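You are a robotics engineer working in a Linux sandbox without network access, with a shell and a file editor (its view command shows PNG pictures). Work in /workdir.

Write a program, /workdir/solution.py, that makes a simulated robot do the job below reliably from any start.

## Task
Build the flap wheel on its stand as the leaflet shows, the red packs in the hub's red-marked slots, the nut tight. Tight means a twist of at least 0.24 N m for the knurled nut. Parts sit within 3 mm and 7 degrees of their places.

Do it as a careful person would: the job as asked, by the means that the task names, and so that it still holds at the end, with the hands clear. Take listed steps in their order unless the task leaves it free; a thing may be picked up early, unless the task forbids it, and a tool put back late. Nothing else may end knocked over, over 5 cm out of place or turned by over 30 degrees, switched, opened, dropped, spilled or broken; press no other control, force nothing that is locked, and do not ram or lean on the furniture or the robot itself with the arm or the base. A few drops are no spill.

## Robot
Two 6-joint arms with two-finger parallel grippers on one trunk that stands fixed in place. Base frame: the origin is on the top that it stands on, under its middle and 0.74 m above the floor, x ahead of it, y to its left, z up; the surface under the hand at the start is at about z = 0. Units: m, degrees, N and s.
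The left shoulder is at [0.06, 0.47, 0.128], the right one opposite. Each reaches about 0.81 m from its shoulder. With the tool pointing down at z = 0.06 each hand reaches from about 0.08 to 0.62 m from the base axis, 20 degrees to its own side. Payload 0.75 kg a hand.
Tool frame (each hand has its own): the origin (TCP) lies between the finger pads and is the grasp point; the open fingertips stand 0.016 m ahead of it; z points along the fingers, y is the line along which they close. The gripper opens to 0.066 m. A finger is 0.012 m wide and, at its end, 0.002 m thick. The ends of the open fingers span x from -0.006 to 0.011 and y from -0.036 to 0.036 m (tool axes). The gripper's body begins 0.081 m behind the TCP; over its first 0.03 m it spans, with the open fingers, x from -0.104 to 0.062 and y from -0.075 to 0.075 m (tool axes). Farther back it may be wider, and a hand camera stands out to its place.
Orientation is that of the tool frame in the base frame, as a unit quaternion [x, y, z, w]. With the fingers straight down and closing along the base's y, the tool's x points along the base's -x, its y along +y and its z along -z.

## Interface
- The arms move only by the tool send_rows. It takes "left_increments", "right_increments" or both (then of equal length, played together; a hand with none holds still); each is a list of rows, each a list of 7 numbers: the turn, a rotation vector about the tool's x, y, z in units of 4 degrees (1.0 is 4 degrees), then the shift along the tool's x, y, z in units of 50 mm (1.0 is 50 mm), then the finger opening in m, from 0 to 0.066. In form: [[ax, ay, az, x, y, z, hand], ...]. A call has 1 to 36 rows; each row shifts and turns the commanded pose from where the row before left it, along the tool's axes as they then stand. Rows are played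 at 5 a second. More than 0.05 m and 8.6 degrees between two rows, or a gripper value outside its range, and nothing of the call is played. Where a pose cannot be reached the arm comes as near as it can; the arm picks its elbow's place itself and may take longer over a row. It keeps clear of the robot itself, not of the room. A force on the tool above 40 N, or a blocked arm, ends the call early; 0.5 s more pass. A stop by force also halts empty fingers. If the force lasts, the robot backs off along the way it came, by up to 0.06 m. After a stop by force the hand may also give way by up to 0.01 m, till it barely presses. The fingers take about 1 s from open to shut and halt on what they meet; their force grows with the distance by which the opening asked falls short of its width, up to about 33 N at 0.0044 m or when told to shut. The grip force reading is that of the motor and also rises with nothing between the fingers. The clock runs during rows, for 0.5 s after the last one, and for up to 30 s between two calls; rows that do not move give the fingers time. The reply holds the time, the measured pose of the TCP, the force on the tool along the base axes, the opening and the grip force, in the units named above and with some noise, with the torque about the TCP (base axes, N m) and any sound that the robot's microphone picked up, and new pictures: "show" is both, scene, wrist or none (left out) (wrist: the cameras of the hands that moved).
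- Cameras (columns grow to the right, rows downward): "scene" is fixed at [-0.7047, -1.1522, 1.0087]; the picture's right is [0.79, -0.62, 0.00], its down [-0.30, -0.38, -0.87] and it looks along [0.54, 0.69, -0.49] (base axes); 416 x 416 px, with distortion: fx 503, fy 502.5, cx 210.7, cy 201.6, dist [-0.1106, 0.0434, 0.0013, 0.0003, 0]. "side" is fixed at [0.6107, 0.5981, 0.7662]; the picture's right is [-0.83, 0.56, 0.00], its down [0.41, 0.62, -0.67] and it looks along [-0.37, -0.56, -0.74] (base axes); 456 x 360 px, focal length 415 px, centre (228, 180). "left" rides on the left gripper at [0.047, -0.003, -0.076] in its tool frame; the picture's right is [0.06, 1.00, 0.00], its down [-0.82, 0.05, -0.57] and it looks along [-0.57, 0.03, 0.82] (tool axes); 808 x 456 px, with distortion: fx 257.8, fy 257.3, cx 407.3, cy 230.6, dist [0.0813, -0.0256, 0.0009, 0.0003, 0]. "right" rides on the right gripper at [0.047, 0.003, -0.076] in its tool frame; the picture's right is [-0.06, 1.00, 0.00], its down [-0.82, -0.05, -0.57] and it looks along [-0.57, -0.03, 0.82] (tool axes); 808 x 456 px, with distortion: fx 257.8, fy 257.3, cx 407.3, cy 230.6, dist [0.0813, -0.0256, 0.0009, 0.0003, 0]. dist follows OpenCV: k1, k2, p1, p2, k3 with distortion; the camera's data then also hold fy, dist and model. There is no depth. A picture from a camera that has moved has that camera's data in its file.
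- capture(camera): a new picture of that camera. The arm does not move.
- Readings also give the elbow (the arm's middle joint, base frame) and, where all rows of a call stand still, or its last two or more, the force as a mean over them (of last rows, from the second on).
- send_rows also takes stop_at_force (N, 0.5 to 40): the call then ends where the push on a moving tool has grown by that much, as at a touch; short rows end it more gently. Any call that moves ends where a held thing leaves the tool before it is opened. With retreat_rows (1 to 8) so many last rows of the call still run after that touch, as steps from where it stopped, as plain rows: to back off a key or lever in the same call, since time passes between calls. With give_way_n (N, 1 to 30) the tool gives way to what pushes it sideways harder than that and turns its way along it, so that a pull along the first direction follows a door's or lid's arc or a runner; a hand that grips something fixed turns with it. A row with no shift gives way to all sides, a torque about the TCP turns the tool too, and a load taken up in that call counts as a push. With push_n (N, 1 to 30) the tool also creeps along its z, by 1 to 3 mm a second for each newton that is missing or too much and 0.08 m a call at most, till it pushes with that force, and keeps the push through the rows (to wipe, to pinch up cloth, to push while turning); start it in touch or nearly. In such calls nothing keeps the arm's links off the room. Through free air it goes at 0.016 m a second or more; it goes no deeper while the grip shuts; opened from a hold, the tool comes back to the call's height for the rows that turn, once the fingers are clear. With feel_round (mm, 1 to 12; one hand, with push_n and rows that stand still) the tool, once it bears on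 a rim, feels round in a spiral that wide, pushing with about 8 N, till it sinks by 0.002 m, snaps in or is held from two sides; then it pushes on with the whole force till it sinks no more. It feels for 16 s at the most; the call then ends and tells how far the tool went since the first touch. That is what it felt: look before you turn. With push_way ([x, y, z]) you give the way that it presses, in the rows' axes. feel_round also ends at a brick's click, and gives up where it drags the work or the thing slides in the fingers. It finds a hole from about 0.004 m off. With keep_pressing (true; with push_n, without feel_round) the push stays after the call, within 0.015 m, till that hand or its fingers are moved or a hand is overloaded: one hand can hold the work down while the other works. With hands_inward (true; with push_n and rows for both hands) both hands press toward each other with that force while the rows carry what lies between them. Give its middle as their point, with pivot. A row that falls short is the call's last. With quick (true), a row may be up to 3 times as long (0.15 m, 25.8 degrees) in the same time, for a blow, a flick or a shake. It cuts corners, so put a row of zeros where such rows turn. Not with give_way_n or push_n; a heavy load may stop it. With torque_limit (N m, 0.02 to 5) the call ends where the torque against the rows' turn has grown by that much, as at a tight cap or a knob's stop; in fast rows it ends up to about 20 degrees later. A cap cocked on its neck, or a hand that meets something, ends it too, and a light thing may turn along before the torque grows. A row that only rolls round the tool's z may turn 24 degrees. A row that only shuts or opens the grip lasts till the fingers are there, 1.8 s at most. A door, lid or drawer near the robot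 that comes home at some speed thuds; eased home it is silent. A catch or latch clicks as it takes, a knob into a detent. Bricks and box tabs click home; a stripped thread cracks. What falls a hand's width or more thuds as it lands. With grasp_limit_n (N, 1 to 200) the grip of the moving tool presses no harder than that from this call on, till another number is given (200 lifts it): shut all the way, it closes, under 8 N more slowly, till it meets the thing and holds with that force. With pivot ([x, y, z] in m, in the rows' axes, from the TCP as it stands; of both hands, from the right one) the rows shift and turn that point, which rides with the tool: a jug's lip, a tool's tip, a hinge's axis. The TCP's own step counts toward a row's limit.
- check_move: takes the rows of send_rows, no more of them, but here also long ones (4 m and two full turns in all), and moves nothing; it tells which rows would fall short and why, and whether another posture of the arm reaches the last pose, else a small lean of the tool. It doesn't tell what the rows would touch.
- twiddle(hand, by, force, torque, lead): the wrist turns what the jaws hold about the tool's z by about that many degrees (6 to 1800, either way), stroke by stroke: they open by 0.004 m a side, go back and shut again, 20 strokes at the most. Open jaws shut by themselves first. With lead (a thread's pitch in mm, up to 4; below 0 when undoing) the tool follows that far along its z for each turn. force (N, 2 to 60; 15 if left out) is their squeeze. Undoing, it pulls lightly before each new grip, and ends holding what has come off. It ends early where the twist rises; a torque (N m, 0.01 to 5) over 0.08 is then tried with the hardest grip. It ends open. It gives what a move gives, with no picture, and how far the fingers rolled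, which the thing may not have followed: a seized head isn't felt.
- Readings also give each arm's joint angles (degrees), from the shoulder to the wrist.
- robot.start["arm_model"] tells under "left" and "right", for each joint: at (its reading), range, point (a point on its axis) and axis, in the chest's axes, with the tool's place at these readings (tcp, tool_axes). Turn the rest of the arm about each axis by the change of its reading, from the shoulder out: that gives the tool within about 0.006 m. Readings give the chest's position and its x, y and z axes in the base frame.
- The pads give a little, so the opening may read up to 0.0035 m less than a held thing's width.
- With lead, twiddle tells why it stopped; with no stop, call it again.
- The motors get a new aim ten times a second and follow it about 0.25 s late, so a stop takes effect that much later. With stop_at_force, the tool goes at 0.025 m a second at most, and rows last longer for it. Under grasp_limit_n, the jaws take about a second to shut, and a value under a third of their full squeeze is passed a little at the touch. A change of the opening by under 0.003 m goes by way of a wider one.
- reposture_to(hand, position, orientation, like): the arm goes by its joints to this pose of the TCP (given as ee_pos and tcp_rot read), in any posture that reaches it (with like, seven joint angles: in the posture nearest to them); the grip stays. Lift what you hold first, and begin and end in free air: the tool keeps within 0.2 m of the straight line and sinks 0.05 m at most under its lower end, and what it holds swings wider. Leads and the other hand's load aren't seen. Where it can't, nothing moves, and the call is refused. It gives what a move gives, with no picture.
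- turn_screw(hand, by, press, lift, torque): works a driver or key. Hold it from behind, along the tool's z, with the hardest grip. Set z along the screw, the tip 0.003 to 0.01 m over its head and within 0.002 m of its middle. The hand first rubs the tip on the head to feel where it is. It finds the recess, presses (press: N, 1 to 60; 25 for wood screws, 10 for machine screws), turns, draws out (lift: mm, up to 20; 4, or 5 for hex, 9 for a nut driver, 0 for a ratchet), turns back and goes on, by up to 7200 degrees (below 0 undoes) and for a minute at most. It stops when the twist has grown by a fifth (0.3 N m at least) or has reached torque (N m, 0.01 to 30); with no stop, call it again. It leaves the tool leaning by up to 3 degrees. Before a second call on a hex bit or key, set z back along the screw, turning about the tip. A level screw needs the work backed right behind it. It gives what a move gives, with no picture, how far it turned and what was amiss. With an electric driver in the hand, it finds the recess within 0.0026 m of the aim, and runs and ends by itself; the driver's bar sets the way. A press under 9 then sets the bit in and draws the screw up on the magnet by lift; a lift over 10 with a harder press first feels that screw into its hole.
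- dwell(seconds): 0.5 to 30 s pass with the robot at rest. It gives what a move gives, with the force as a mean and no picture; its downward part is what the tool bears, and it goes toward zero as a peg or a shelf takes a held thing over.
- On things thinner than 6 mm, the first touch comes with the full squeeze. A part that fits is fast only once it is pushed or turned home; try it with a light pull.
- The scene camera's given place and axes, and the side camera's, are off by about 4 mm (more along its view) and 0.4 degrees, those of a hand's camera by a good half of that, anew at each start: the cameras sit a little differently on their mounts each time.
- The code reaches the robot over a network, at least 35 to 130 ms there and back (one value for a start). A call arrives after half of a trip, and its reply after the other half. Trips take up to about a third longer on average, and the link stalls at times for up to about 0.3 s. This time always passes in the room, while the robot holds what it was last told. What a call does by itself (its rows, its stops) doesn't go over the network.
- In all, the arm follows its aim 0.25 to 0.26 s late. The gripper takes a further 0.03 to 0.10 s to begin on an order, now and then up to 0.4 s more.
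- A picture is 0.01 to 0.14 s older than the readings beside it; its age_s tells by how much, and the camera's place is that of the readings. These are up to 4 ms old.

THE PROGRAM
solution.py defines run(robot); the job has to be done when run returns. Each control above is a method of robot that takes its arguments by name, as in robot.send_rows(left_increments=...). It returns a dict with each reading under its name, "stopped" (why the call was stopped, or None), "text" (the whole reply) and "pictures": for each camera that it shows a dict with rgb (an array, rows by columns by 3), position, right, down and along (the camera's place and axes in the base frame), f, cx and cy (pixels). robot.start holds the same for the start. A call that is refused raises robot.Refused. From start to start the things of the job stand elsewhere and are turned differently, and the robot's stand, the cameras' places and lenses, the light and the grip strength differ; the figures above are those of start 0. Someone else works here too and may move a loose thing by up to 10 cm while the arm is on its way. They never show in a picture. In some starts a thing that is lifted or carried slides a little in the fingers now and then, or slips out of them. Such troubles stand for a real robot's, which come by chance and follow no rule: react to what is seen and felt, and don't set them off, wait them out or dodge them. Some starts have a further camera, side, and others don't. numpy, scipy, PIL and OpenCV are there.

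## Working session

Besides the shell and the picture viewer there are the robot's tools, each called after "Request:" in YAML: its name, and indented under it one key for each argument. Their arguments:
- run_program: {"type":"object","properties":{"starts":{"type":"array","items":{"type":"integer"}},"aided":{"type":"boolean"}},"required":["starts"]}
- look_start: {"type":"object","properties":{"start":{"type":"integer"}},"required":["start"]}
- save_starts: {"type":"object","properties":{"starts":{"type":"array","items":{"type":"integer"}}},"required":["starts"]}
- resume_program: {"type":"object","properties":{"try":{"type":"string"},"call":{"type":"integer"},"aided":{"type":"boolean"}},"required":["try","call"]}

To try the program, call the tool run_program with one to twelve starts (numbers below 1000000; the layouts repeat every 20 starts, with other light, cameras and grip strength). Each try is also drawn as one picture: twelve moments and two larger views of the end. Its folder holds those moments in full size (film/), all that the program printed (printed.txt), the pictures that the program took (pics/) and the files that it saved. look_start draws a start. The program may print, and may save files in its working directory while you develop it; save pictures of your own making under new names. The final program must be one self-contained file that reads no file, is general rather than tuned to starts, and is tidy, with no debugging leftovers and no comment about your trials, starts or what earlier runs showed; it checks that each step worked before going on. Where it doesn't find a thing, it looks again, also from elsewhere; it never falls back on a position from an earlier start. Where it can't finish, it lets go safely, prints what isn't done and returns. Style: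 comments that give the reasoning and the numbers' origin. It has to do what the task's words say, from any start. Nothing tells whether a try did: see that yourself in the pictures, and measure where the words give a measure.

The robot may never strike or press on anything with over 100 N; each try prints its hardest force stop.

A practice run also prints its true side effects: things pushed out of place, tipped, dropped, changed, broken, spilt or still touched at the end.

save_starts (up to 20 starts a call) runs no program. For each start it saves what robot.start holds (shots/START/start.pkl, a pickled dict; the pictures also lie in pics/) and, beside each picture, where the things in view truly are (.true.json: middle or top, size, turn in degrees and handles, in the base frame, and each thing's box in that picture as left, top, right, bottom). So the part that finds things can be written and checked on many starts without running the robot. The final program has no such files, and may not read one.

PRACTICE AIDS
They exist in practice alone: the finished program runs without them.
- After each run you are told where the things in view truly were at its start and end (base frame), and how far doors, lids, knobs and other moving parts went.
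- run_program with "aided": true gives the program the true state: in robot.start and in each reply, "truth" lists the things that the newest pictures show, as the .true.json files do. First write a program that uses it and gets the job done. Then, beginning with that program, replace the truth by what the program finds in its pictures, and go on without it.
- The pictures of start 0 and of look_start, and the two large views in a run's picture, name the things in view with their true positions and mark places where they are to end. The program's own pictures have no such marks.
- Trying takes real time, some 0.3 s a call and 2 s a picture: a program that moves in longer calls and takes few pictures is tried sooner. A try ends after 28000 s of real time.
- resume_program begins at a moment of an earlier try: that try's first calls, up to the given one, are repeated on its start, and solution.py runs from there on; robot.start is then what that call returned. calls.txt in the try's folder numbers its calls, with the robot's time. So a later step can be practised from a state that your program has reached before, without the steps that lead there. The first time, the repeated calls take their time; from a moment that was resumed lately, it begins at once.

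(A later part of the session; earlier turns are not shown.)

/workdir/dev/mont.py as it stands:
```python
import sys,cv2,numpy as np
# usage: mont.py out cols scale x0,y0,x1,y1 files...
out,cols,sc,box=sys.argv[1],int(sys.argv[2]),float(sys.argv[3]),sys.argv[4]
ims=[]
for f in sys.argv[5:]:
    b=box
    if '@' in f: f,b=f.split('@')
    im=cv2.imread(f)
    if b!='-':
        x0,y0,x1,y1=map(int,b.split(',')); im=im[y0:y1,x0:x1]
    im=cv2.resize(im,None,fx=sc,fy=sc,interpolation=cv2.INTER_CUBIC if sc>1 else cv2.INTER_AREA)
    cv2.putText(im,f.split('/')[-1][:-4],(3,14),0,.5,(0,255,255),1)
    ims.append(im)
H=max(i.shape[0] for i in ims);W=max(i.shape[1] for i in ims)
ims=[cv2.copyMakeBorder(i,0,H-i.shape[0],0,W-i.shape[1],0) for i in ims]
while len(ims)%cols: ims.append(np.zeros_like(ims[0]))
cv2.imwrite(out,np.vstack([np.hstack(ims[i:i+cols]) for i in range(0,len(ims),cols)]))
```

View /workdir/v/a.png

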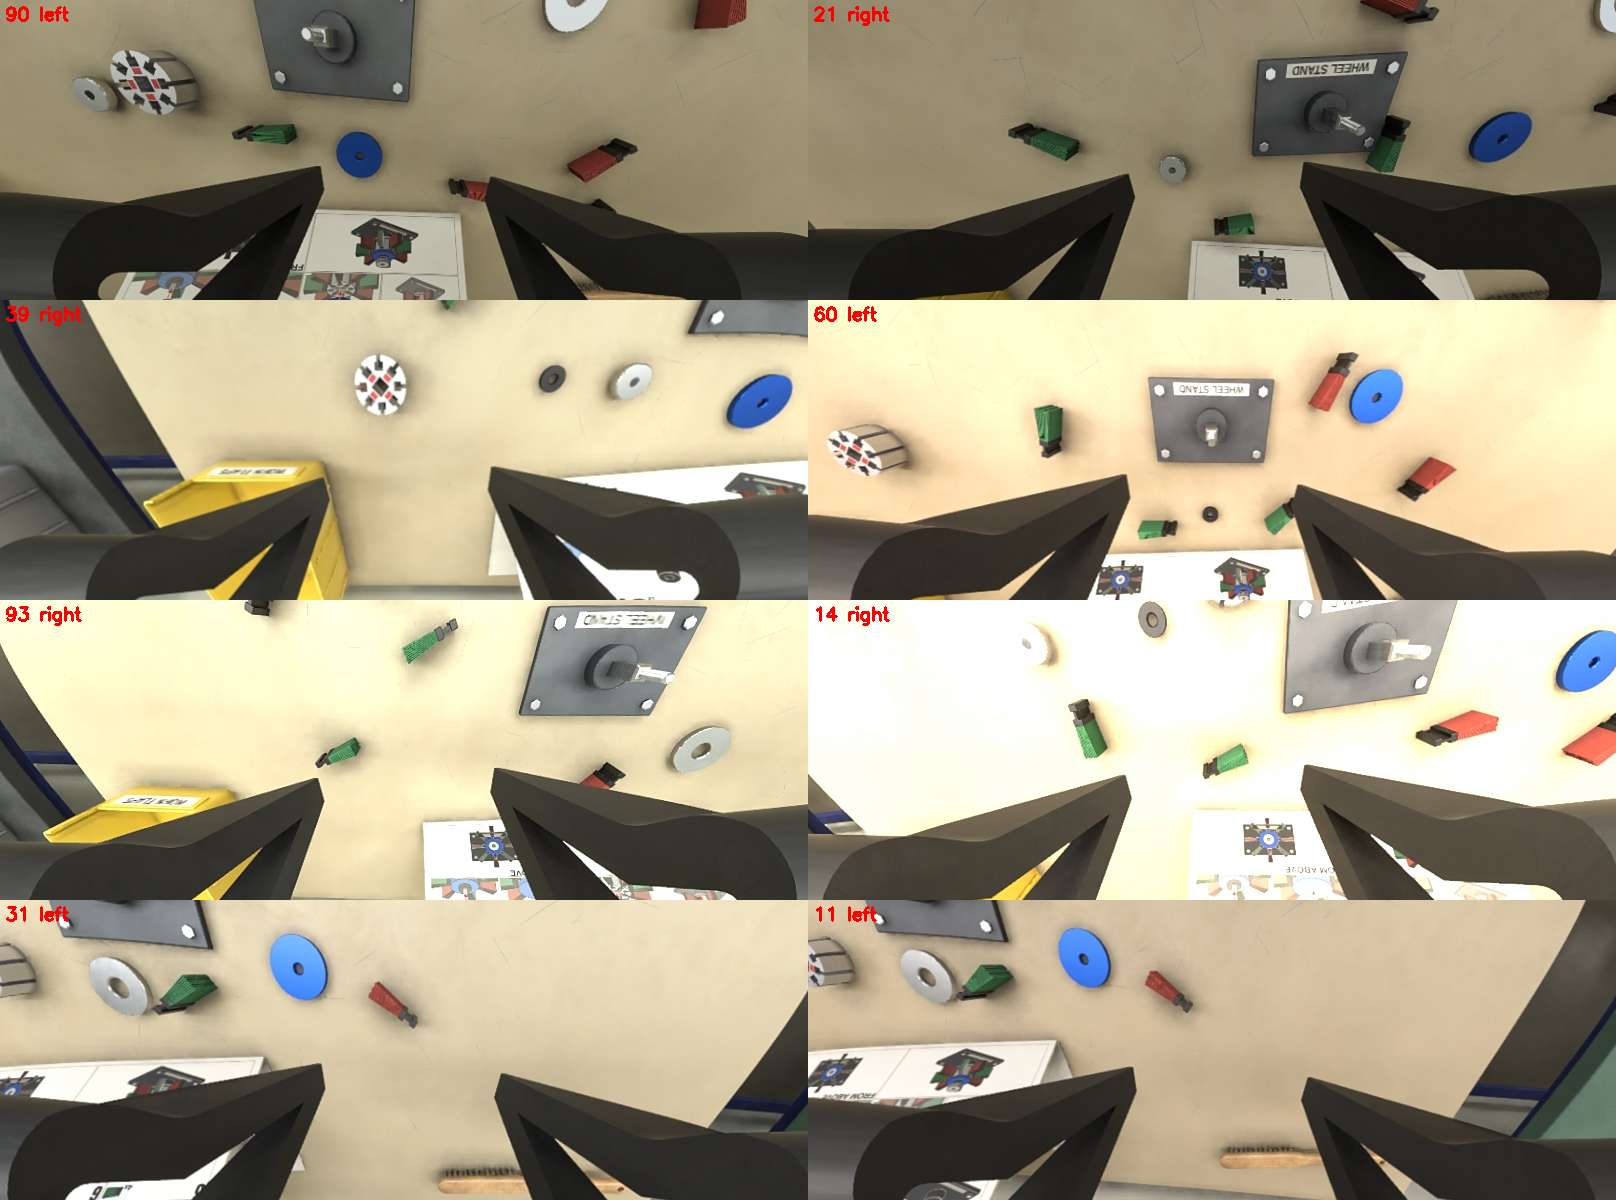

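```bash
cd /workdir; awk -F'[][]' '$2>=200 && $2<=262' runs/019_start17/notes.txt | cut -c1-150; grep -B3 -A1 "left the tool" runs/019_start15/calls.log | cut -c1-170; grep "measure nut" runs/019*/notes.txt; python3 dev/mont.py v/a.png 3 1 250,50,800,500 runs/019_start15/ov/0282_measure_nut.jpg runs/019_start15/ov/0288_measure_nut.jpg $(ls runs/019_start16/ov/*height.jpg | tail -2) $(ls runs/019_start10/ov/*height.jpg | sed -n 6p)  $(ls runs/019_start17/ov/*height.jpg | tail -1)
```

```text
[200] settle 0 [-0.23 -0.13 -0.14 -0.42 -0.53 -0.47]
[201] jaws 0.0 -> 12.0 32.6
[202] held q0.67 196 [0.18 -0.23 -0.61 0.03 -0.12 -0.46] w 12.0
[204] held q0.59 195 [-0.02 0.55 -0.07 0.21 0.09 -0.45] w 12.0
[204] gauge q [0.72 0.77] [94, 268] local [-0.36 -0.03 0.03 -0.23 0.21 1.05] hub [0.79 0.13 -0.39]
[204]    part at [-2.63 -1.30 82.75] turn [-1.27 0.47 -0.73]
[208] settle 3 [-0.02 0.01 0.27 -0.38 -0.46 0.41]
[209] held q0.53 182 [0.01 0.05 0.20 -0.17 -0.02 0.20] w 12.0
[209] gauge q [0.71 0.78] [81, 235] local [-0.36 -0.01 -0.03 -0.42 0.06 1.28] hub [0.81 0.11 -0.38]
[209]    part at [0.27 -0.63 67.55] turn [-0.11 -0.21 -0.05]
[211] jaws 20.0 -> 19.7 0.1
[212] gauge q [0.70 0.79] [98, 279] local [-0.37 -0.04 -0.03 -0.13 0.14 1.69] hub [0.94 0.11 -0.43]
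[212] SEATED green q0.51 101 height 0.2 [0.06 0.28 -0.44 0.09 -0.00 0.19]
[212] done green 676
[212] PICK left cover [31.60 17.73] pitch 0
[213] measure cover q0.70 [-0.03 0.02 0.00 0.30 0.57 0.60]
[215] settle 1 [-0.25 -0.13 0.06 0.67 0.85 -0.15]
[216] settle 0 [0.13 -0.26 0.07 0.27 1.31 0.12]
[217] jaws 0.0 -> 55.4 33.0
[218] held q0.64 136 [0.09 -0.25 0.00 -0.12 -0.00 0.04] w 55.4
[219] held q0.57 135 [-0.00 0.14 0.03 -0.13 0.14 0.01] w 55.0
[219] gauge q [0.75 0.72] [69, 100] local [-0.15 -0.01 -0.04 0.11 0.03 0.34] hub [0.51 0.01 -0.25]
[219]    part at [-0.40 -1.39 116.85] turn [0.47 0.75 0.02]
[221] settle 1 [-0.01 0.07 -0.06 0.41 0.06 0.06]
[222] held q0.56 135 [0.02 0.09 -0.00 0.02 -0.04 -0.12] w 55.0
[222] gauge q [0.68 0.73] [62, 88] local [-0.14 0.03 -0.15 -0.23 0.03 0.44] hub [0.68 0.05 -0.25]
[222]    part at [0.31 0.24 99.05] turn [0.23 0.08 0.10]
[224] jaws 63.0 -> 63.0 0.1
[225] gauge q [0.74 0.37] [120, 3] local [-0.07 0.07 0.04 0.05 -0.15 0.39] hub [-0.07 -0.06 -0.08]
[225] SEATED cover q0.64 147 height 1.4 [0.03 0.32 -0.00 0.19 0.31 1.41]
[225] done cover 713
[225] PICK right spacer [30.89 -12.61] pitch 0
[227] measure spacer q0.73 [0.01 0.00 0.00 -0.10 0.58 0.65]
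[228] settle 0 [0.34 -0.17 0.01 -0.48 -0.41 0.34]
[229] settle 0 [0.08 -0.23 -0.03 0.17 -1.03 0.92]
[230] jaws 0.0 -> 23.3 32.6
[231] held q0.63 67 [-0.01 -0.08 -0.01 -1.44 -0.06 0.12] w 23.2
[232] held q0.53 67 [0.02 -4.10 0.05 0.56 0.05 0.71] w 23.2
[232] gauge q [0.75 0.00] [68, 0] local [-0.00 -0.00 0.01 -0.09 0.76 0.39] hub [0.00 0.00 0.00]
[232]    part at [0.39 -0.41 114.16] turn [-0.46 -3.65 0.13]
[236] settle 3 [-0.15 0.27 -0.18 0.05 -0.20 -0.31]
[237] held q0.52 50 [0.24 -11.95 0.05 -1.19 -0.43 6.12] w 23.2
[237] gauge q [0.72 0.00] [102, 0] local [-0.10 0.04 -0.02 0.11 0.82 0.56] hub [0.00 0.00 0.00]
[237]    part at [5.25 -0.72 95.72] turn [-0.76 -12.36 -0.18]
[238] TROUBLE the spacer does not go on
[239] PUT spacer [12.00 -6.00]
[240] held q0.57 54 [-0.19 -3.59 0.45 5.79 0.49 -6.61] w 23.2
[243] jaws 31.2 -> 31.1 0.1
[244] PICK left spacer [12.16 -5.78] pitch 0
[246] measure spacer q0.63 [-0.00 0.01 0.00 0.68 -0.02 0.83]
[247] settle 0 [-0.18 0.09 -0.10 -0.87 0.25 1.63]
[248] settle 0 [-0.04 0.10 0.36 -0.88 0.12 0.23]
[249] jaws 0.0 -> 23.1 33.3
[250] held q0.69 69 [-0.05 -3.10 0.06 0.53 0.07 0.58] w 23.0
[251] held q0.61 69 [0.04 -1.95 0.01 0.13 -0.01 0.60] w 23.0
[251] gauge q [0.78 0.00] [80, 0] local [0.04 0.02 0.06 -0.14 -0.24 0.19] hub [0.00 0.00 0.00]
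[251]    part at [0.84 0.69 118.36] turn [-0.08 -2.43 -0.07]
[255] settle 3 [-0.05 -0.12 0.04 -0.11 -0.42 -1.00]
[256] held q0.54 69 [0.02 0.02 -0.01 -0.09 -0.06 0.08] w 23.0
[256] gauge q [0.75 0.00] [97, 0] local [-0.00 -0.01 0.02 -0.06 -0.14 0.44] hub [0.00 0.00 0.00]
[256]    part at [0.51 -0.62 97.75] turn [-0.30 -0.02 -0.03]
[258] jaws 31.0 -> 30.9 0.1
[259] gauge q [0.75 0.00] [132, 0] local [0.04 0.00 0.04 -0.18 -0.19 0.19] hub [0.00 0.00 0.00]
[259] SEATED spacer q0.64 87 height 1.9 [0.10 -0.36 -0.00 -0.28 -0.01 1.85]
[259] done spacer 811
[259] PICK left nut [12.73 10.13] pitch 0
[260] measure nut q0.54 [0.00 0.01 -0.00 0.54 -0.46 0.07]
[262] settle 1 [0.04 0.11 -0.07 0.09 -0.15 0.13]
39 1.6 127.5 send_rows right 5 {} [0.3405, -0.3721, 0.0305] 0.066 0.1 [-1.2, -0.9, 4.2] None []
40 1.5 129.1 send_rows right 1 {} [0.3403, -0.3718, 0.0305] 0.0548 32.9 [-2.4, 0.3, 3.0] None []
41 3.2 130.9 send_rows right 6 {'show': 'wrist'} [0.3407, -0.3715, 0.0753] 0.0548 32.8 [1.5, 0.3, -7.9] None []
42 4.6 134.0 send_rows right 19 {'show': 'wrist'} [0.327, -0.1611, 0.1182] 0.0001 25.6 [9.3, 8.9, -1.1] stopped in row 12 (right hand): the held thing left the tool; the 
43 1.0 134.9 send_rows left 1 {} [0.2452, 0.3963, 0.2349] 0.0652 0.0 [0.1, 0.4, 0.1] None []
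--
50 1.5 155.9 send_rows right 5 {} [0.3254, -0.1841, 0.058] 0.0657 0.1 [0.5, -0.1, 3.8] None []
51 1.8 158.1 send_rows right 8 {} [0.3249, -0.1847, 0.0287] 0.0657 0.1 [-0.3, -0.4, 3.4] None []
52 1.4 159.7 send_rows right 1 {} [0.3249, -0.1847, 0.0286] 0.0548 33.0 [0.3, -0.8, 6.6] None []
53 3.6 162.3 send_rows right 6 {'show': 'wrist'} [0.3248, -0.186, 0.0779] 0.0003 22.7 [0.0, -1.3, 0.6] stopped in row 6 (right hand): the held thing left the tool; the co
54 0.6 163.3 send_rows right 1 {} [0.3248, -0.186, 0.0779] 0.0121 0.0 [-0.6, -0.8, -0.2] None []
runs/019_start10/notes.txt:[207] measure nut q0.47 [0.01 0.01 0.00 0.05 -0.15 0.19]
runs/019_start12/notes.txt:[249] measure nut q0.62 [0.00 -0.00 0.00 -0.21 -1.08 0.74]
runs/019_start13/notes.txt:[248] measure nut q0.48 [-0.01 0.00 0.00 0.01 -0.44 0.08]
runs/019_start15/notes.txt:[282] measure nut q0.28 [-0.00 0.01 0.00 -1.01 0.09 0.55]
runs/019_start15/notes.txt:[288] measure nut q0.34 [0.01 0.01 0.00 -0.98 0.40 0.96]
runs/019_start15/notes.txt:[294] measure nut q0.50 [0.00 -0.00 -0.00 0.36 0.32 -0.38]
runs/019_start16/notes.txt:[193] measure nut q0.72 [0.01 -0.02 0.00 -0.00 -0.14 0.60]
runs/019_start17/notes.txt:[260] measure nut q0.54 [0.00 0.01 -0.00 0.54 -0.46 0.07]
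```

View /workdir/v/a.png

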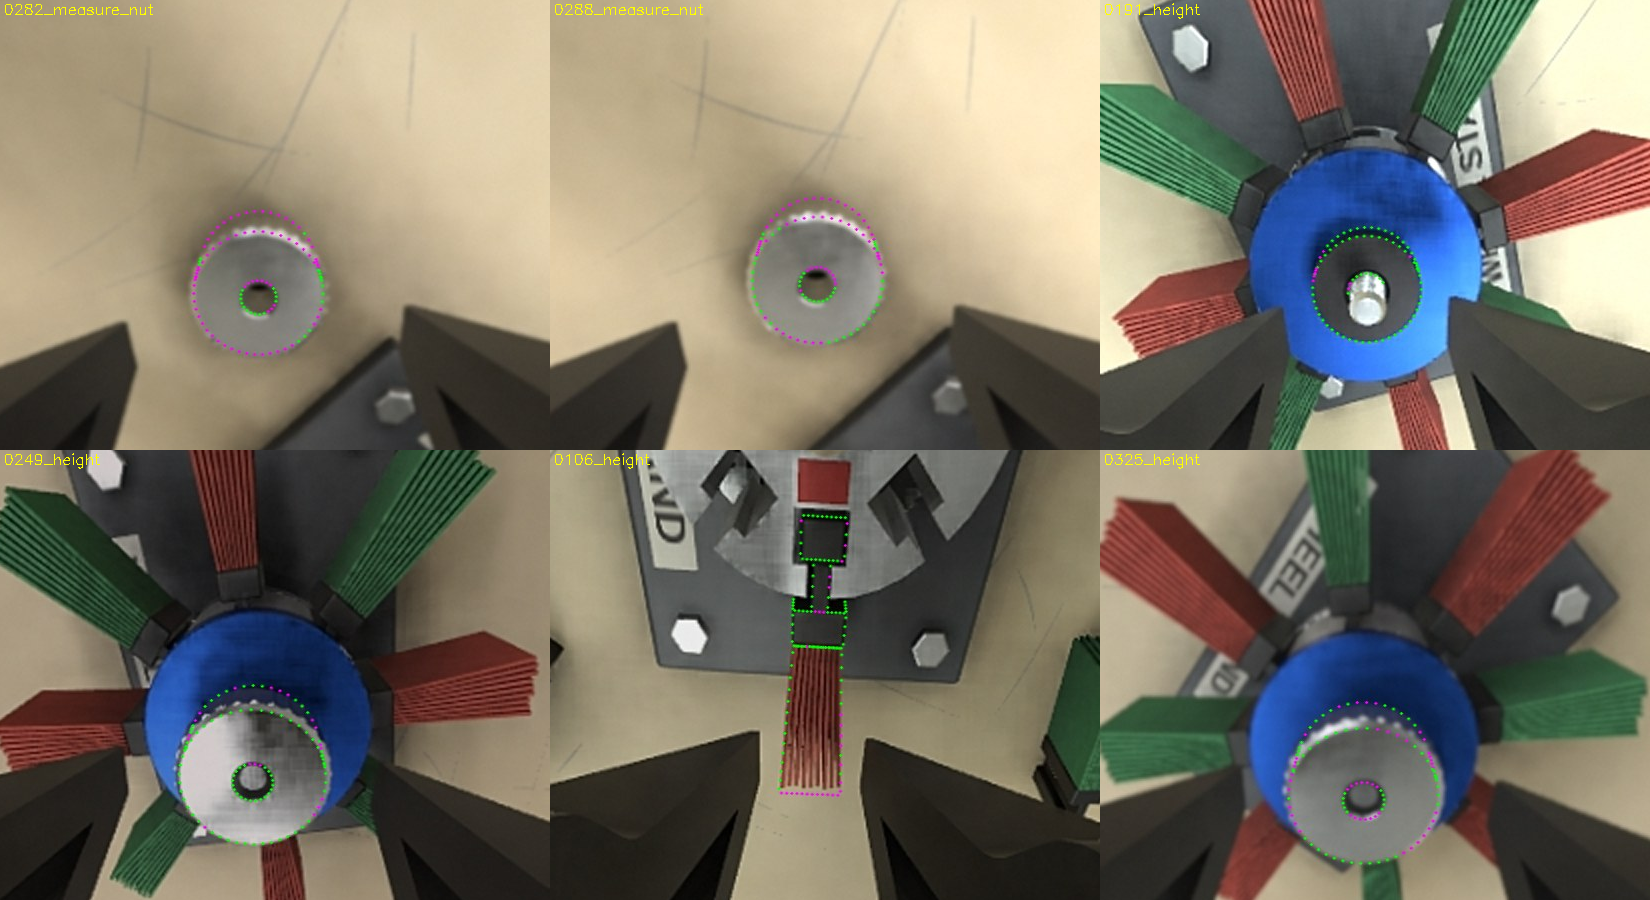

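```bash
cd /workdir && ls && wc -l src/*.py dev/*.py && cat src/a_geom.py src/b_shape.py src/c_view.py src/d_fit.py
```

```text
dev
pics
runs
shots
solution.py
src
start0
v
    85 src/a_geom.py
    88 src/b_shape.py
   157 src/c_view.py
    92 src/d_fit.py
   238 src/e_arm.py
   105 src/f_parts.py
    80 src/g_room.py
   227 src/h_see.py
   107 src/i_plan.py
   260 src/j_job.py
   249 src/k_do.py
    18 dev/an1.py
    15 dev/an10.py
    24 dev/an2.py
     5 dev/an3.py
    13 dev/an4.py
     7 dev/an5.py
     6 dev/an6.py
     9 dev/an7.py
    18 dev/an8.py
    18 dev/an9.py
    45 dev/base.py
    13 dev/bund.py
    49 dev/bund2.py
    55 dev/fing.py
     9 dev/fing2.py
    21 dev/full.py
    77 dev/harness.py
    25 dev/kin0.py
    23 dev/lib.py
    17 dev/mont.py
     8 dev/plot.py
    17 dev/pv.py
    21 dev/reg.py
    13 dev/run1.py
    19 dev/run2.py
    23 dev/run3.py
    19 dev/servo_run.py
    61 dev/shapes0.py
    11 dev/sum.py
    19 dev/survey_run.py
    20 dev/sv.py
     9 dev/t1.py
    31 dev/t10.py
    23 dev/t11.py
    20 dev/t12.py
    14 dev/t13.py
     9 dev/t14.py
    21 dev/t15.py
    12 dev/t2.py
     7 dev/t3.py
    40 dev/t4.py
    29 dev/t5.py
    18 dev/t6.py
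    16 dev/t7.py
    31 dev/t8.py
     1 dev/t9.py
  2667 total
from functools import cached_property

import cv2
import numpy as np
from scipy.optimize import least_squares
from scipy.spatial.transform import Rotation

MM = 1e-3
DEG = np.pi / 180
HANDS = ("left", "right")
UP = np.array([0.0, 0.0, 1.0])


# ---------------------------------------------------------------- poses (4 x 4 matrices)

def pose(rot=None, pos=(0, 0, 0)):
    T = np.eye(4)
    if rot is not None:
        T[:3, :3] = rot
    T[:3, 3] = pos
    return T


def inv(T):
    return pose(T[:3, :3].T, -T[:3, :3].T @ T[:3, 3])


def turn(vec):
    return cv2.Rodrigues(np.array(vec, float))[0]


def turn_vec(R):
    return Rotation.from_matrix(R[:3, :3]).as_rotvec()


def shift(x, y, z):
    return pose(None, (x, y, z))


def spin(angle):
    return pose(turn((0, 0, angle)))


def nudge(v):
    """A small motion from six numbers: rotation vector, then shift."""
    return pose(turn(v[:3]), v[3:6])


def gap(A, B):
    """The six numbers that take A to B, in A's own axes."""
    D = inv(A) @ B
    return np.r_[turn_vec(D), D[:3, 3]]


def apply(T, P):
    return np.asarray(P, float) @ T[:3, :3].T + T[:3, 3]


def unit(v):
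    v = np.asarray(v, float)
    return v / np.maximum(np.linalg.norm(v, axis=-1, keepdims=True), 1e-12)


def wrap(angle, period=2 * np.pi):
    return (angle + period / 2) % period - period / 2


def heading(T):
    return np.arctan2(T[1, 0], T[0, 0])


def level(T, z=0.0):
    """The upright pose at height z with the same place and heading."""
    return shift(T[0, 3], T[1, 3], z) @ spin(heading(T))


def apart(A, B):
    return np.linalg.norm(A[:2, 3] - B[:2, 3])


def lean(T):
    """Angle between a frame's z axis and the vertical."""
    return np.arccos(np.clip(T[2, 2], -1, 1))


# ---------------------------------------------------------------- edge models

ANY, DARK, LIGHT, RED, BLUE, GREEN, YELLOW, GREY, TABLE = range(9)
# What lies on an edge's inner side, as a direction in RGB in which the colour must step.
CUES = np.array([[0, 0, 0], [-1, -1, -1], [1, 1, 1], [1.4, -1.1, -0.3], [-1.1, -0.3, 1.4], [-1.3, 1.3, 0]]) / 1.8


class Shape:
    """Points along a thing's edges, and the convex solids with which it hides what lies behind."""

    def __init__(self, spacing):
        self.spacing = spacing
        self.rows = []
        self.solids = []

    def edge(self, a, b, face, other, inward, cue=ANY, smooth=False, tag=0, density=1):
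        """An edge shows if one of its two faces does; a smooth one only as an outline."""
        a, b = np.asarray(a, float), np.asarray(b, float)
        n = max(1, int(np.linalg.norm(b - a) / self.spacing * density + 0.37))
        for t in (np.arange(n) + 0.5) / n:
            self.rows.append(np.r_[a + t * (b - a), unit(b - a), face, other, inward, cue, smooth, tag])

    def outline(self, points, z, cue=ANY, closed=True, face=UP, tag=0):
        """A figure on a level face; it runs anticlockwise round the side that the cue describes."""
        points = np.asarray(points, float)
        for a, b in list(zip(points, np.roll(points, -1, 0)))[:None if closed else -1]:
            inward = np.cross(UP, np.r_[unit(b - a), 0])
            self.edge(np.r_[a, z], np.r_[b, z], face, face, inward, cue, tag=tag)

    def solid(self, points, z0, z1):
        points = np.asarray(points, float)
        along = unit(np.roll(points, -1, 0) - points)
        out = np.c_[along[:, 1], -along[:, 0], np.zeros(len(points))]
        self.solids.append((np.vstack([out, UP, -UP]), np.r_[(out[:, :2] * points).sum(1), z1, -z0]))
        return out

    def prism(self, points, z0, z1, cue=ANY, smooth=False, rims=(True, True), sides=True, skip=(), fine=(), tag=0):
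        """An upright convex prism; the cue holds where an edge is part of its outline. Fine sides get more points."""
        points = np.asarray(points, float)
        out = self.solid(points, z0, z1)
        for i, (a, b) in enumerate(zip(points, np.roll(points, -1, 0))):
            for drawn, z, cap in zip(rims, (z0, z1), (-UP, UP)):
                if drawn and i not in skip:
                    self.edge(np.r_[a, z], np.r_[b, z], cap, out[i], -cap - out[i], cue, False, tag,
                              2 if i in fine else 1)
            if sides:
                self.edge(np.r_[a, z0], np.r_[a, z1], out[i - 1], out[i], -out[i - 1] - out[i], cue, smooth, tag)

    def done(self):
        rows = np.array(self.rows)
        self.P, self.along, self.face, self.other, self.inward = (rows[:, i:i + 3] for i in range(0, 15, 3))
        self.cue, self.smooth, self.tag = rows[:, 15].astype(int), rows[:, 16] > 0, rows[:, 17].astype(int)
        self.radius = np.linalg.norm(self.P[:, :2], axis=1).max()
        self.height = self.P[:, 2].max()
        return self

    def distance(self, P):
        """How far the nearest of the points P is from the solids; a little short of the truth at corners."""
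        return min((P @ A.T - b).max(1).min() for A, b in self.solids)

    def hides(self, P, eye, margin):
        """Which of the points P are hidden from the eye by the solids, grown by the margin."""
        hidden = np.zeros(len(P), bool)
        for A, b in self.solids:
            height = P @ A.T - (b + margin)
            rate = (eye - P) @ A.T
            rate[np.abs(rate) < 1e-12] = 1e-12
            t = -height / rate
            enter = np.where(rate < 0, t, 0).max(1)
            leave = np.where(rate > 0, t, 1).min(1)
            hidden |= np.maximum(enter, 0) < np.minimum(leave, 1)
        return hidden


def ring(radius, n=48, centre=(0, 0), phase=0.0):
    """A regular polygon whose sides' middles lie on the circle."""
    a = phase + (np.arange(n) + 0.5) * 2 * np.pi / n
    return np.c_[np.cos(a), np.sin(a)] * radius / np.cos(np.pi / n) + centre


def box(x0, x1, y0, y1):
    return np.array([[x0, y0], [x1, y0], [x1, y1], [x0, y1]], float)


def turned(points, angle):
    return np.asarray(points) @ turn((0, 0, angle))[:2, :2].T


# ---------------------------------------------------------------- pictures

class View:
    """One picture of a hand's camera."""

    def __init__(self, arm, picture):
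        self.arm, self.q, self.opening = arm, arm.q, arm.width
        self.rgb = np.ascontiguousarray(picture["rgb"])
        self.soft = cv2.GaussianBlur(self.rgb.astype(np.float32), (0, 0), 0.6)
        self.f = np.array([picture["f"], picture.get("fy", picture["f"])])
        self.c = np.array([picture["cx"], picture["cy"]])
        self.dist = np.array(picture.get("dist", np.zeros(5)), float)
        self.size = np.array(self.rgb.shape[1::-1])
        self.blocked = np.zeros(self.rgb.shape[:2], bool)
        self.update()

    def update(self):
        """Takes over what is now known of the arm."""
        self.tool = self.arm.tool(self.q)
        self.back = inv(self.tool @ self.arm.mount)  # from the base frame to the camera's
        self.eye = inv(self.back)[:3, 3]

    def pixels(self, P):
        """Where points of the base frame show, and whether they do."""
        P = apply(self.back, P)
        uv = self.project(P)
        return uv, self.free(uv) & (P[..., 2] > 0.02)

    def tint(self):
        """Log ratios red to green and blue to green: they hold in light and shade."""
        red, green, blue = np.log(self.soft + 10).transpose(2, 0, 1)
        return red - green, blue - green

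    @cached_property
    def paint(self):
        """Each pixel's kind of colour. The limits lie halfway from the table's tint to the things'."""
        red, blue = (tint - table for tint, table in zip(self.tint(), self.arm.table_tint))
        return np.select([blue > 0.5, red < -0.3, blue < -0.5, red > 0.3, blue > 0.085],
                         [BLUE, GREEN, YELLOW, RED, GREY], TABLE).astype(np.uint8)

    def shows(self, P, paints):
        """For points of the base frame: whether they show in one of these colours, and whether at all."""
        uv, seen = self.pixels(P)
        px = np.clip(np.rint(uv), 0, self.size - 1).astype(int)
        return np.isin(self.paint[px[..., 1], px[..., 0]], paints) & seen, seen

    def project(self, P):
        z = np.maximum(P[..., 2], 1e-3)
        x, y = P[..., 0] / z, P[..., 1] / z
        k1, k2, p1, p2, k3 = self.dist
        r2 = np.minimum(x * x + y * y, 3.2)  # the lens polynomial folds back beyond the picture's corners
        k = 1 + r2 * (k1 + r2 * (k2 + r2 * k3))
        u = x * k + 2 * p1 * x * y + p2 * (r2 + 2 * x * x)
        v = y * k + p1 * (r2 + 2 * y * y) + 2 * p2 * x * y
        return np.stack([u, v], -1) * self.f + self.c

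    def rays(self, uv):
        uv = np.asarray(uv, float)
        ray = np.concatenate([(uv - self.c) / self.f, np.ones(uv.shape[:-1] + (1,))], -1)
        for _ in range(8):
            ray[..., :2] += 0.9 * (uv - self.project(ray)) / self.f
        return ray

    def free(self, uv, border=3):
        """Which pixels lie in the picture and are not covered by the fingers."""
        inside = ((uv > border) & (uv < self.size - 1 - border)).all(-1)
        px = np.clip(np.rint(uv), 0, self.size - 1).astype(int)
        return inside & ~self.blocked[px[..., 1], px[..., 0]]

    def colours(self, uv, image=None):
        uv = np.asarray(uv, np.float32)
        grid = uv.reshape(len(uv), -1, 2)
        got = cv2.remap(self.soft if image is None else image, grid[..., 0], grid[..., 1], cv2.INTER_CUBIC,
                        borderMode=cv2.BORDER_REPLICATE)
        return got.reshape(uv.shape[:-1] + got.shape[2:])


class Edges:
    """The edge points of a shape that a view can see, with the shape at T in the camera's frame."""

    def __init__(self, view, shape, T, others=(), tags=None):
        eye = inv(T)[:3, 3]
        sight = unit(eye - shape.P)
        a, b = (shape.face * sight).sum(1), (shape.other * sight).sum(1)
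        rim = a * b < 0
        keep = np.where(shape.smooth, rim, np.maximum(a, b) > 0.02)
        keep &= np.abs((shape.along * sight).sum(1)) < 0.995
        if tags is not None:
            keep &= np.isin(shape.tag, tags)
        Pc = apply(T, shape.P)
        keep &= (Pc[:, 2] > 0.02) & view.free(view.project(Pc))
        index = np.flatnonzero(keep)
        index = index[~shape.hides(shape.P[index], eye, -0.15 * MM)]
        for other, To in others:
            back = inv(To)
            index = index[~other.hides(apply(back, Pc[index]), back[:3, 3], 0.4 * MM)]
        self.view, self.index = view, index
        self.P, self.along, self.inward = shape.P[index], shape.along[index], shape.inward[index]
        self.tag = shape.tag[index]
        flat = (shape.face[index] * shape.other[index]).sum(1) > 0.999
        self.cue = np.where(rim[index] | flat, shape.cue[index], ANY)
        if len(shape.solids) > 1:  # a dark piece need not be darker than another piece behind it
            beside = self.P - 0.5 * MM * unit(self.inward)
            self.cue[(self.cue == DARK) & shape.hides(eye + 3 * (beside - eye), eye, 0)] = ANY

    def __len__(self):
        return len(self.index)

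    def layout(self, T):
        """Pixel places, and the unit normals that point to the edges' inner side."""
        def at(P):
            return self.view.project(apply(T, P))
        uv = at(self.P)
        along = unit(at(self.P + 1e-4 * self.along) - uv)
        normal = np.c_[-along[:, 1], along[:, 0]]
        side = ((at(self.P + 1e-4 * self.inward) - uv) * normal).sum(1)
        return uv, normal * np.where(side < 0, -1, 1)[:, None]

    def profile(self, T, reach):
        """Edge strength along each normal, every half pixel."""
        uv, normal = self.layout(T)
        along = np.c_[normal[:, 1], -normal[:, 0]]
        steps = np.arange(-2 * reach - 2, 2 * reach + 3) / 2
        grid = uv[:, None, None] + steps[None, :, None, None] * normal[:, None, None] \
            + np.array([-1.0, 0, 1.0])[None, None, :, None] * along[:, None, None]
        colour = self.view.colours(grid).mean(2)
        slope = colour[:, 2:] - colour[:, :-2]
        signed = np.einsum("nsc,nc->ns", slope, CUES[self.cue])
        size = np.where(self.cue[:, None] == ANY, np.linalg.norm(slope, axis=2), np.maximum(signed, 0))
        # Steps count relative to the brightness, so that black on black shows as well as grey on white.
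        return uv, normal, steps[1:-1], size, 25 + colour[:, 1:-1].mean(2)

    def match(self, T, reach):
        """Looks along each normal for the likeliest edge; keeps it as a line in the picture."""
        if not len(self):
            self.normal, self.offset, self.weight = np.zeros((0, 2)), np.zeros(0), np.zeros(0)
            return self
        uv, self.normal, steps, size, brightness = self.profile(T, reach)
        peak = (size[:, 1:-1] >= size[:, :-2]) & (size[:, 1:-1] > size[:, 2:])
        contrast = (size / brightness)[:, 1:-1]
        worth = np.where(peak, contrast / (contrast + 0.12) * np.exp(-0.5 * (steps[1:-1] / (0.75 * reach)) ** 2), 0)
        rows, best = np.arange(len(uv)), worth.argmax(1)
        lo, mid, hi = (size[rows, best + k] for k in range(3))
        found = steps[best + 1] + np.clip(0.25 * (lo - hi) / np.minimum(lo - 2 * mid + hi, -1e-9), -0.25, 0.25)
        strength = np.where(worth[rows, best] > 0, contrast[rows, best], 0)
        self.weight = strength ** 2 / (strength ** 2 + 0.07 ** 2)
        self.offset = (uv * self.normal).sum(1) + found
        return self

    def misses(self, T):
        return (self.view.project(apply(T, self.P)) * self.normal).sum(1) - self.offset

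    def support(self, T, tolerance=0.7):
        """For each point, how well an edge of the picture bears it out (0 to 1)."""
        return self.weight * np.exp(-0.5 * (self.misses(T) / tolerance) ** 2)


# ---------------------------------------------------------------- fitting shapes to pictures

def scan(edges, T, shifts, blur=1.5):
    """How well the picture bears out the edges, for each of many shifts in the camera's frame."""
    if len(edges) < 8:
        return np.zeros(len(shifts))
    view = edges.view
    some = np.unique(np.linspace(0, len(edges) - 1, 120).astype(int))
    normal, cue = edges.layout(T)[1][some].astype(np.float32), edges.cue[some]
    uv = view.project((apply(T, edges.P[some])[None] + np.asarray(shifts)[:, None]).astype(np.float32))
    px = np.clip(np.rint(uv), 0, view.size - 1).astype(int)
    low, high = np.maximum(px.min((0, 1)) - 8, 0), px.max((0, 1)) + 9
    soft = cv2.GaussianBlur(view.soft[low[1]:high[1], low[0]:high[0]], (0, 0), blur)
    scale = (blur / 8 / (25 + soft.mean(2)))[..., None]
    du, dv = ((cv2.Sobel(soft, -1, *d) * scale)[px[..., 1] - low[1], px[..., 0] - low[0]] for d in ((1, 0), (0, 1)))
    across, lengthwise = du * normal[:, :1] + dv * normal[:, 1:], du * normal[:, 1:] - dv * normal[:, :1]
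    size = np.where(cue == ANY, np.linalg.norm(across, axis=2), (across * CUES[cue]).sum(2))
    size = np.maximum(size - np.linalg.norm(lengthwise, axis=2), 0)
    return np.where(view.free(uv), size / (size + 0.08), 0.15).mean(1)


def seek(views, shape, T, turns, shifts, blur=1.5, keep=1):
    """The likeliest poses near T: turned about its own axes, shifted along the base's."""
    found = []
    for vec in turns:
        there, score = T @ pose(turn(vec)), 0
        for view in views:
            seen = view.back @ there
            score = score + scan(Edges(view, shape, seen), seen, shifts @ view.back[:3, :3].T, blur)
        found.append((score.max(), shift(*shifts[score.argmax()]) @ there))
    return [there for _, there in sorted(found, key=lambda pair: -pair[0])[:keep]]


def lattice(*axes):
    """All points of a grid; each axis is given as (half width, step), or as None if it stays at 0."""
    counts = [(int(axis[0] / axis[1] + 1e-6), axis[1]) if axis else (0, 0.0) for axis in axes]
    lines = [np.arange(-n, n + 1) * step for n, step in counts]
    return np.stack(np.meshgrid(*lines, indexing="ij"), -1).reshape(-1, len(lines))


class Fit:
    """Least squares of edge points and a prior over some unknowns x.

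    scene(x) lists (view, shape, pose in the camera's frame); shapes of one view hide each other.
    """

    def __init__(self, scene, sigma, reaches=(5, 3, 2, 1.5), x=None, hidden=None, tags=None):
        sigma = np.asarray(sigma, float)
        x = np.zeros(len(sigma)) if x is None else np.array(x, float)
        self.cov = np.diag(sigma ** 2)
        for reach in reaches:
            items = scene(x)
            blockers = items + (hidden(x) if hidden else [])
            self.edges = [Edges(view, shape, T, [(s, To) for v, s, To in blockers if v is view and To is not T],
                                (tags or {}).get(shape)).match(T, reach) for view, shape, T in items]
            weight = np.concatenate([e.weight for e in self.edges])
            if not len(weight):
                break
            miss = self.misses(scene(x))
            J = np.array([(self.misses(scene(x + d)) - miss) * 100 for d in np.diag(sigma / 100)]).T
            step = np.zeros(len(x))
            for scale in np.array([0.8, 0.5, 0.35, 0.25, 0.25]) * reach:
                # Neighbouring points err together, so each counts as if it were 0.8 px off.
                w = weight / (1 + ((miss + J @ step) / scale) ** 2) ** 2 / 0.8 ** 2
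                normal = J.T @ (J * w[:, None]) + np.eye(len(x))
                step = -np.linalg.solve(normal, J.T @ (w * miss) + x / sigma)
            x = x + step * sigma
            self.cov = np.linalg.inv(normal) * np.outer(sigma, sigma)
        self.x, self.items = x, scene(x)
        self.poses = [T for _, _, T in self.items]
        self.support = [e.support(T) for e, T in zip(self.edges, self.poses)]
        self.quality = [s.sum() / (len(s) + 4) for s in self.support]
        self.overall = sum(s.sum() for s in self.support) / (sum(map(len, self.support)) + 4)

    def misses(self, items):
        return np.concatenate([e.misses(T) for e, (_, _, T) in zip(self.edges, items)])


def fit_pose(views, shape, T, sigma, others=(), reaches=(4, 3, 2, 1.5)):
    """Fits one shape to some views. The result's T is its pose in the base frame."""
    free = np.flatnonzero(sigma)

    def place(x):
        return T @ nudge(np.bincount(free, x, 6))

    blockers = [(view, thing.shape, view.back @ thing.T) for view in views for thing in others]
    fit = Fit(lambda x: [(view, shape, view.back @ place(x)) for view in views], np.array(sigma)[free], reaches,
              hidden=lambda x: blockers)
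    fit.T = place(fit.x)
    return fit
```

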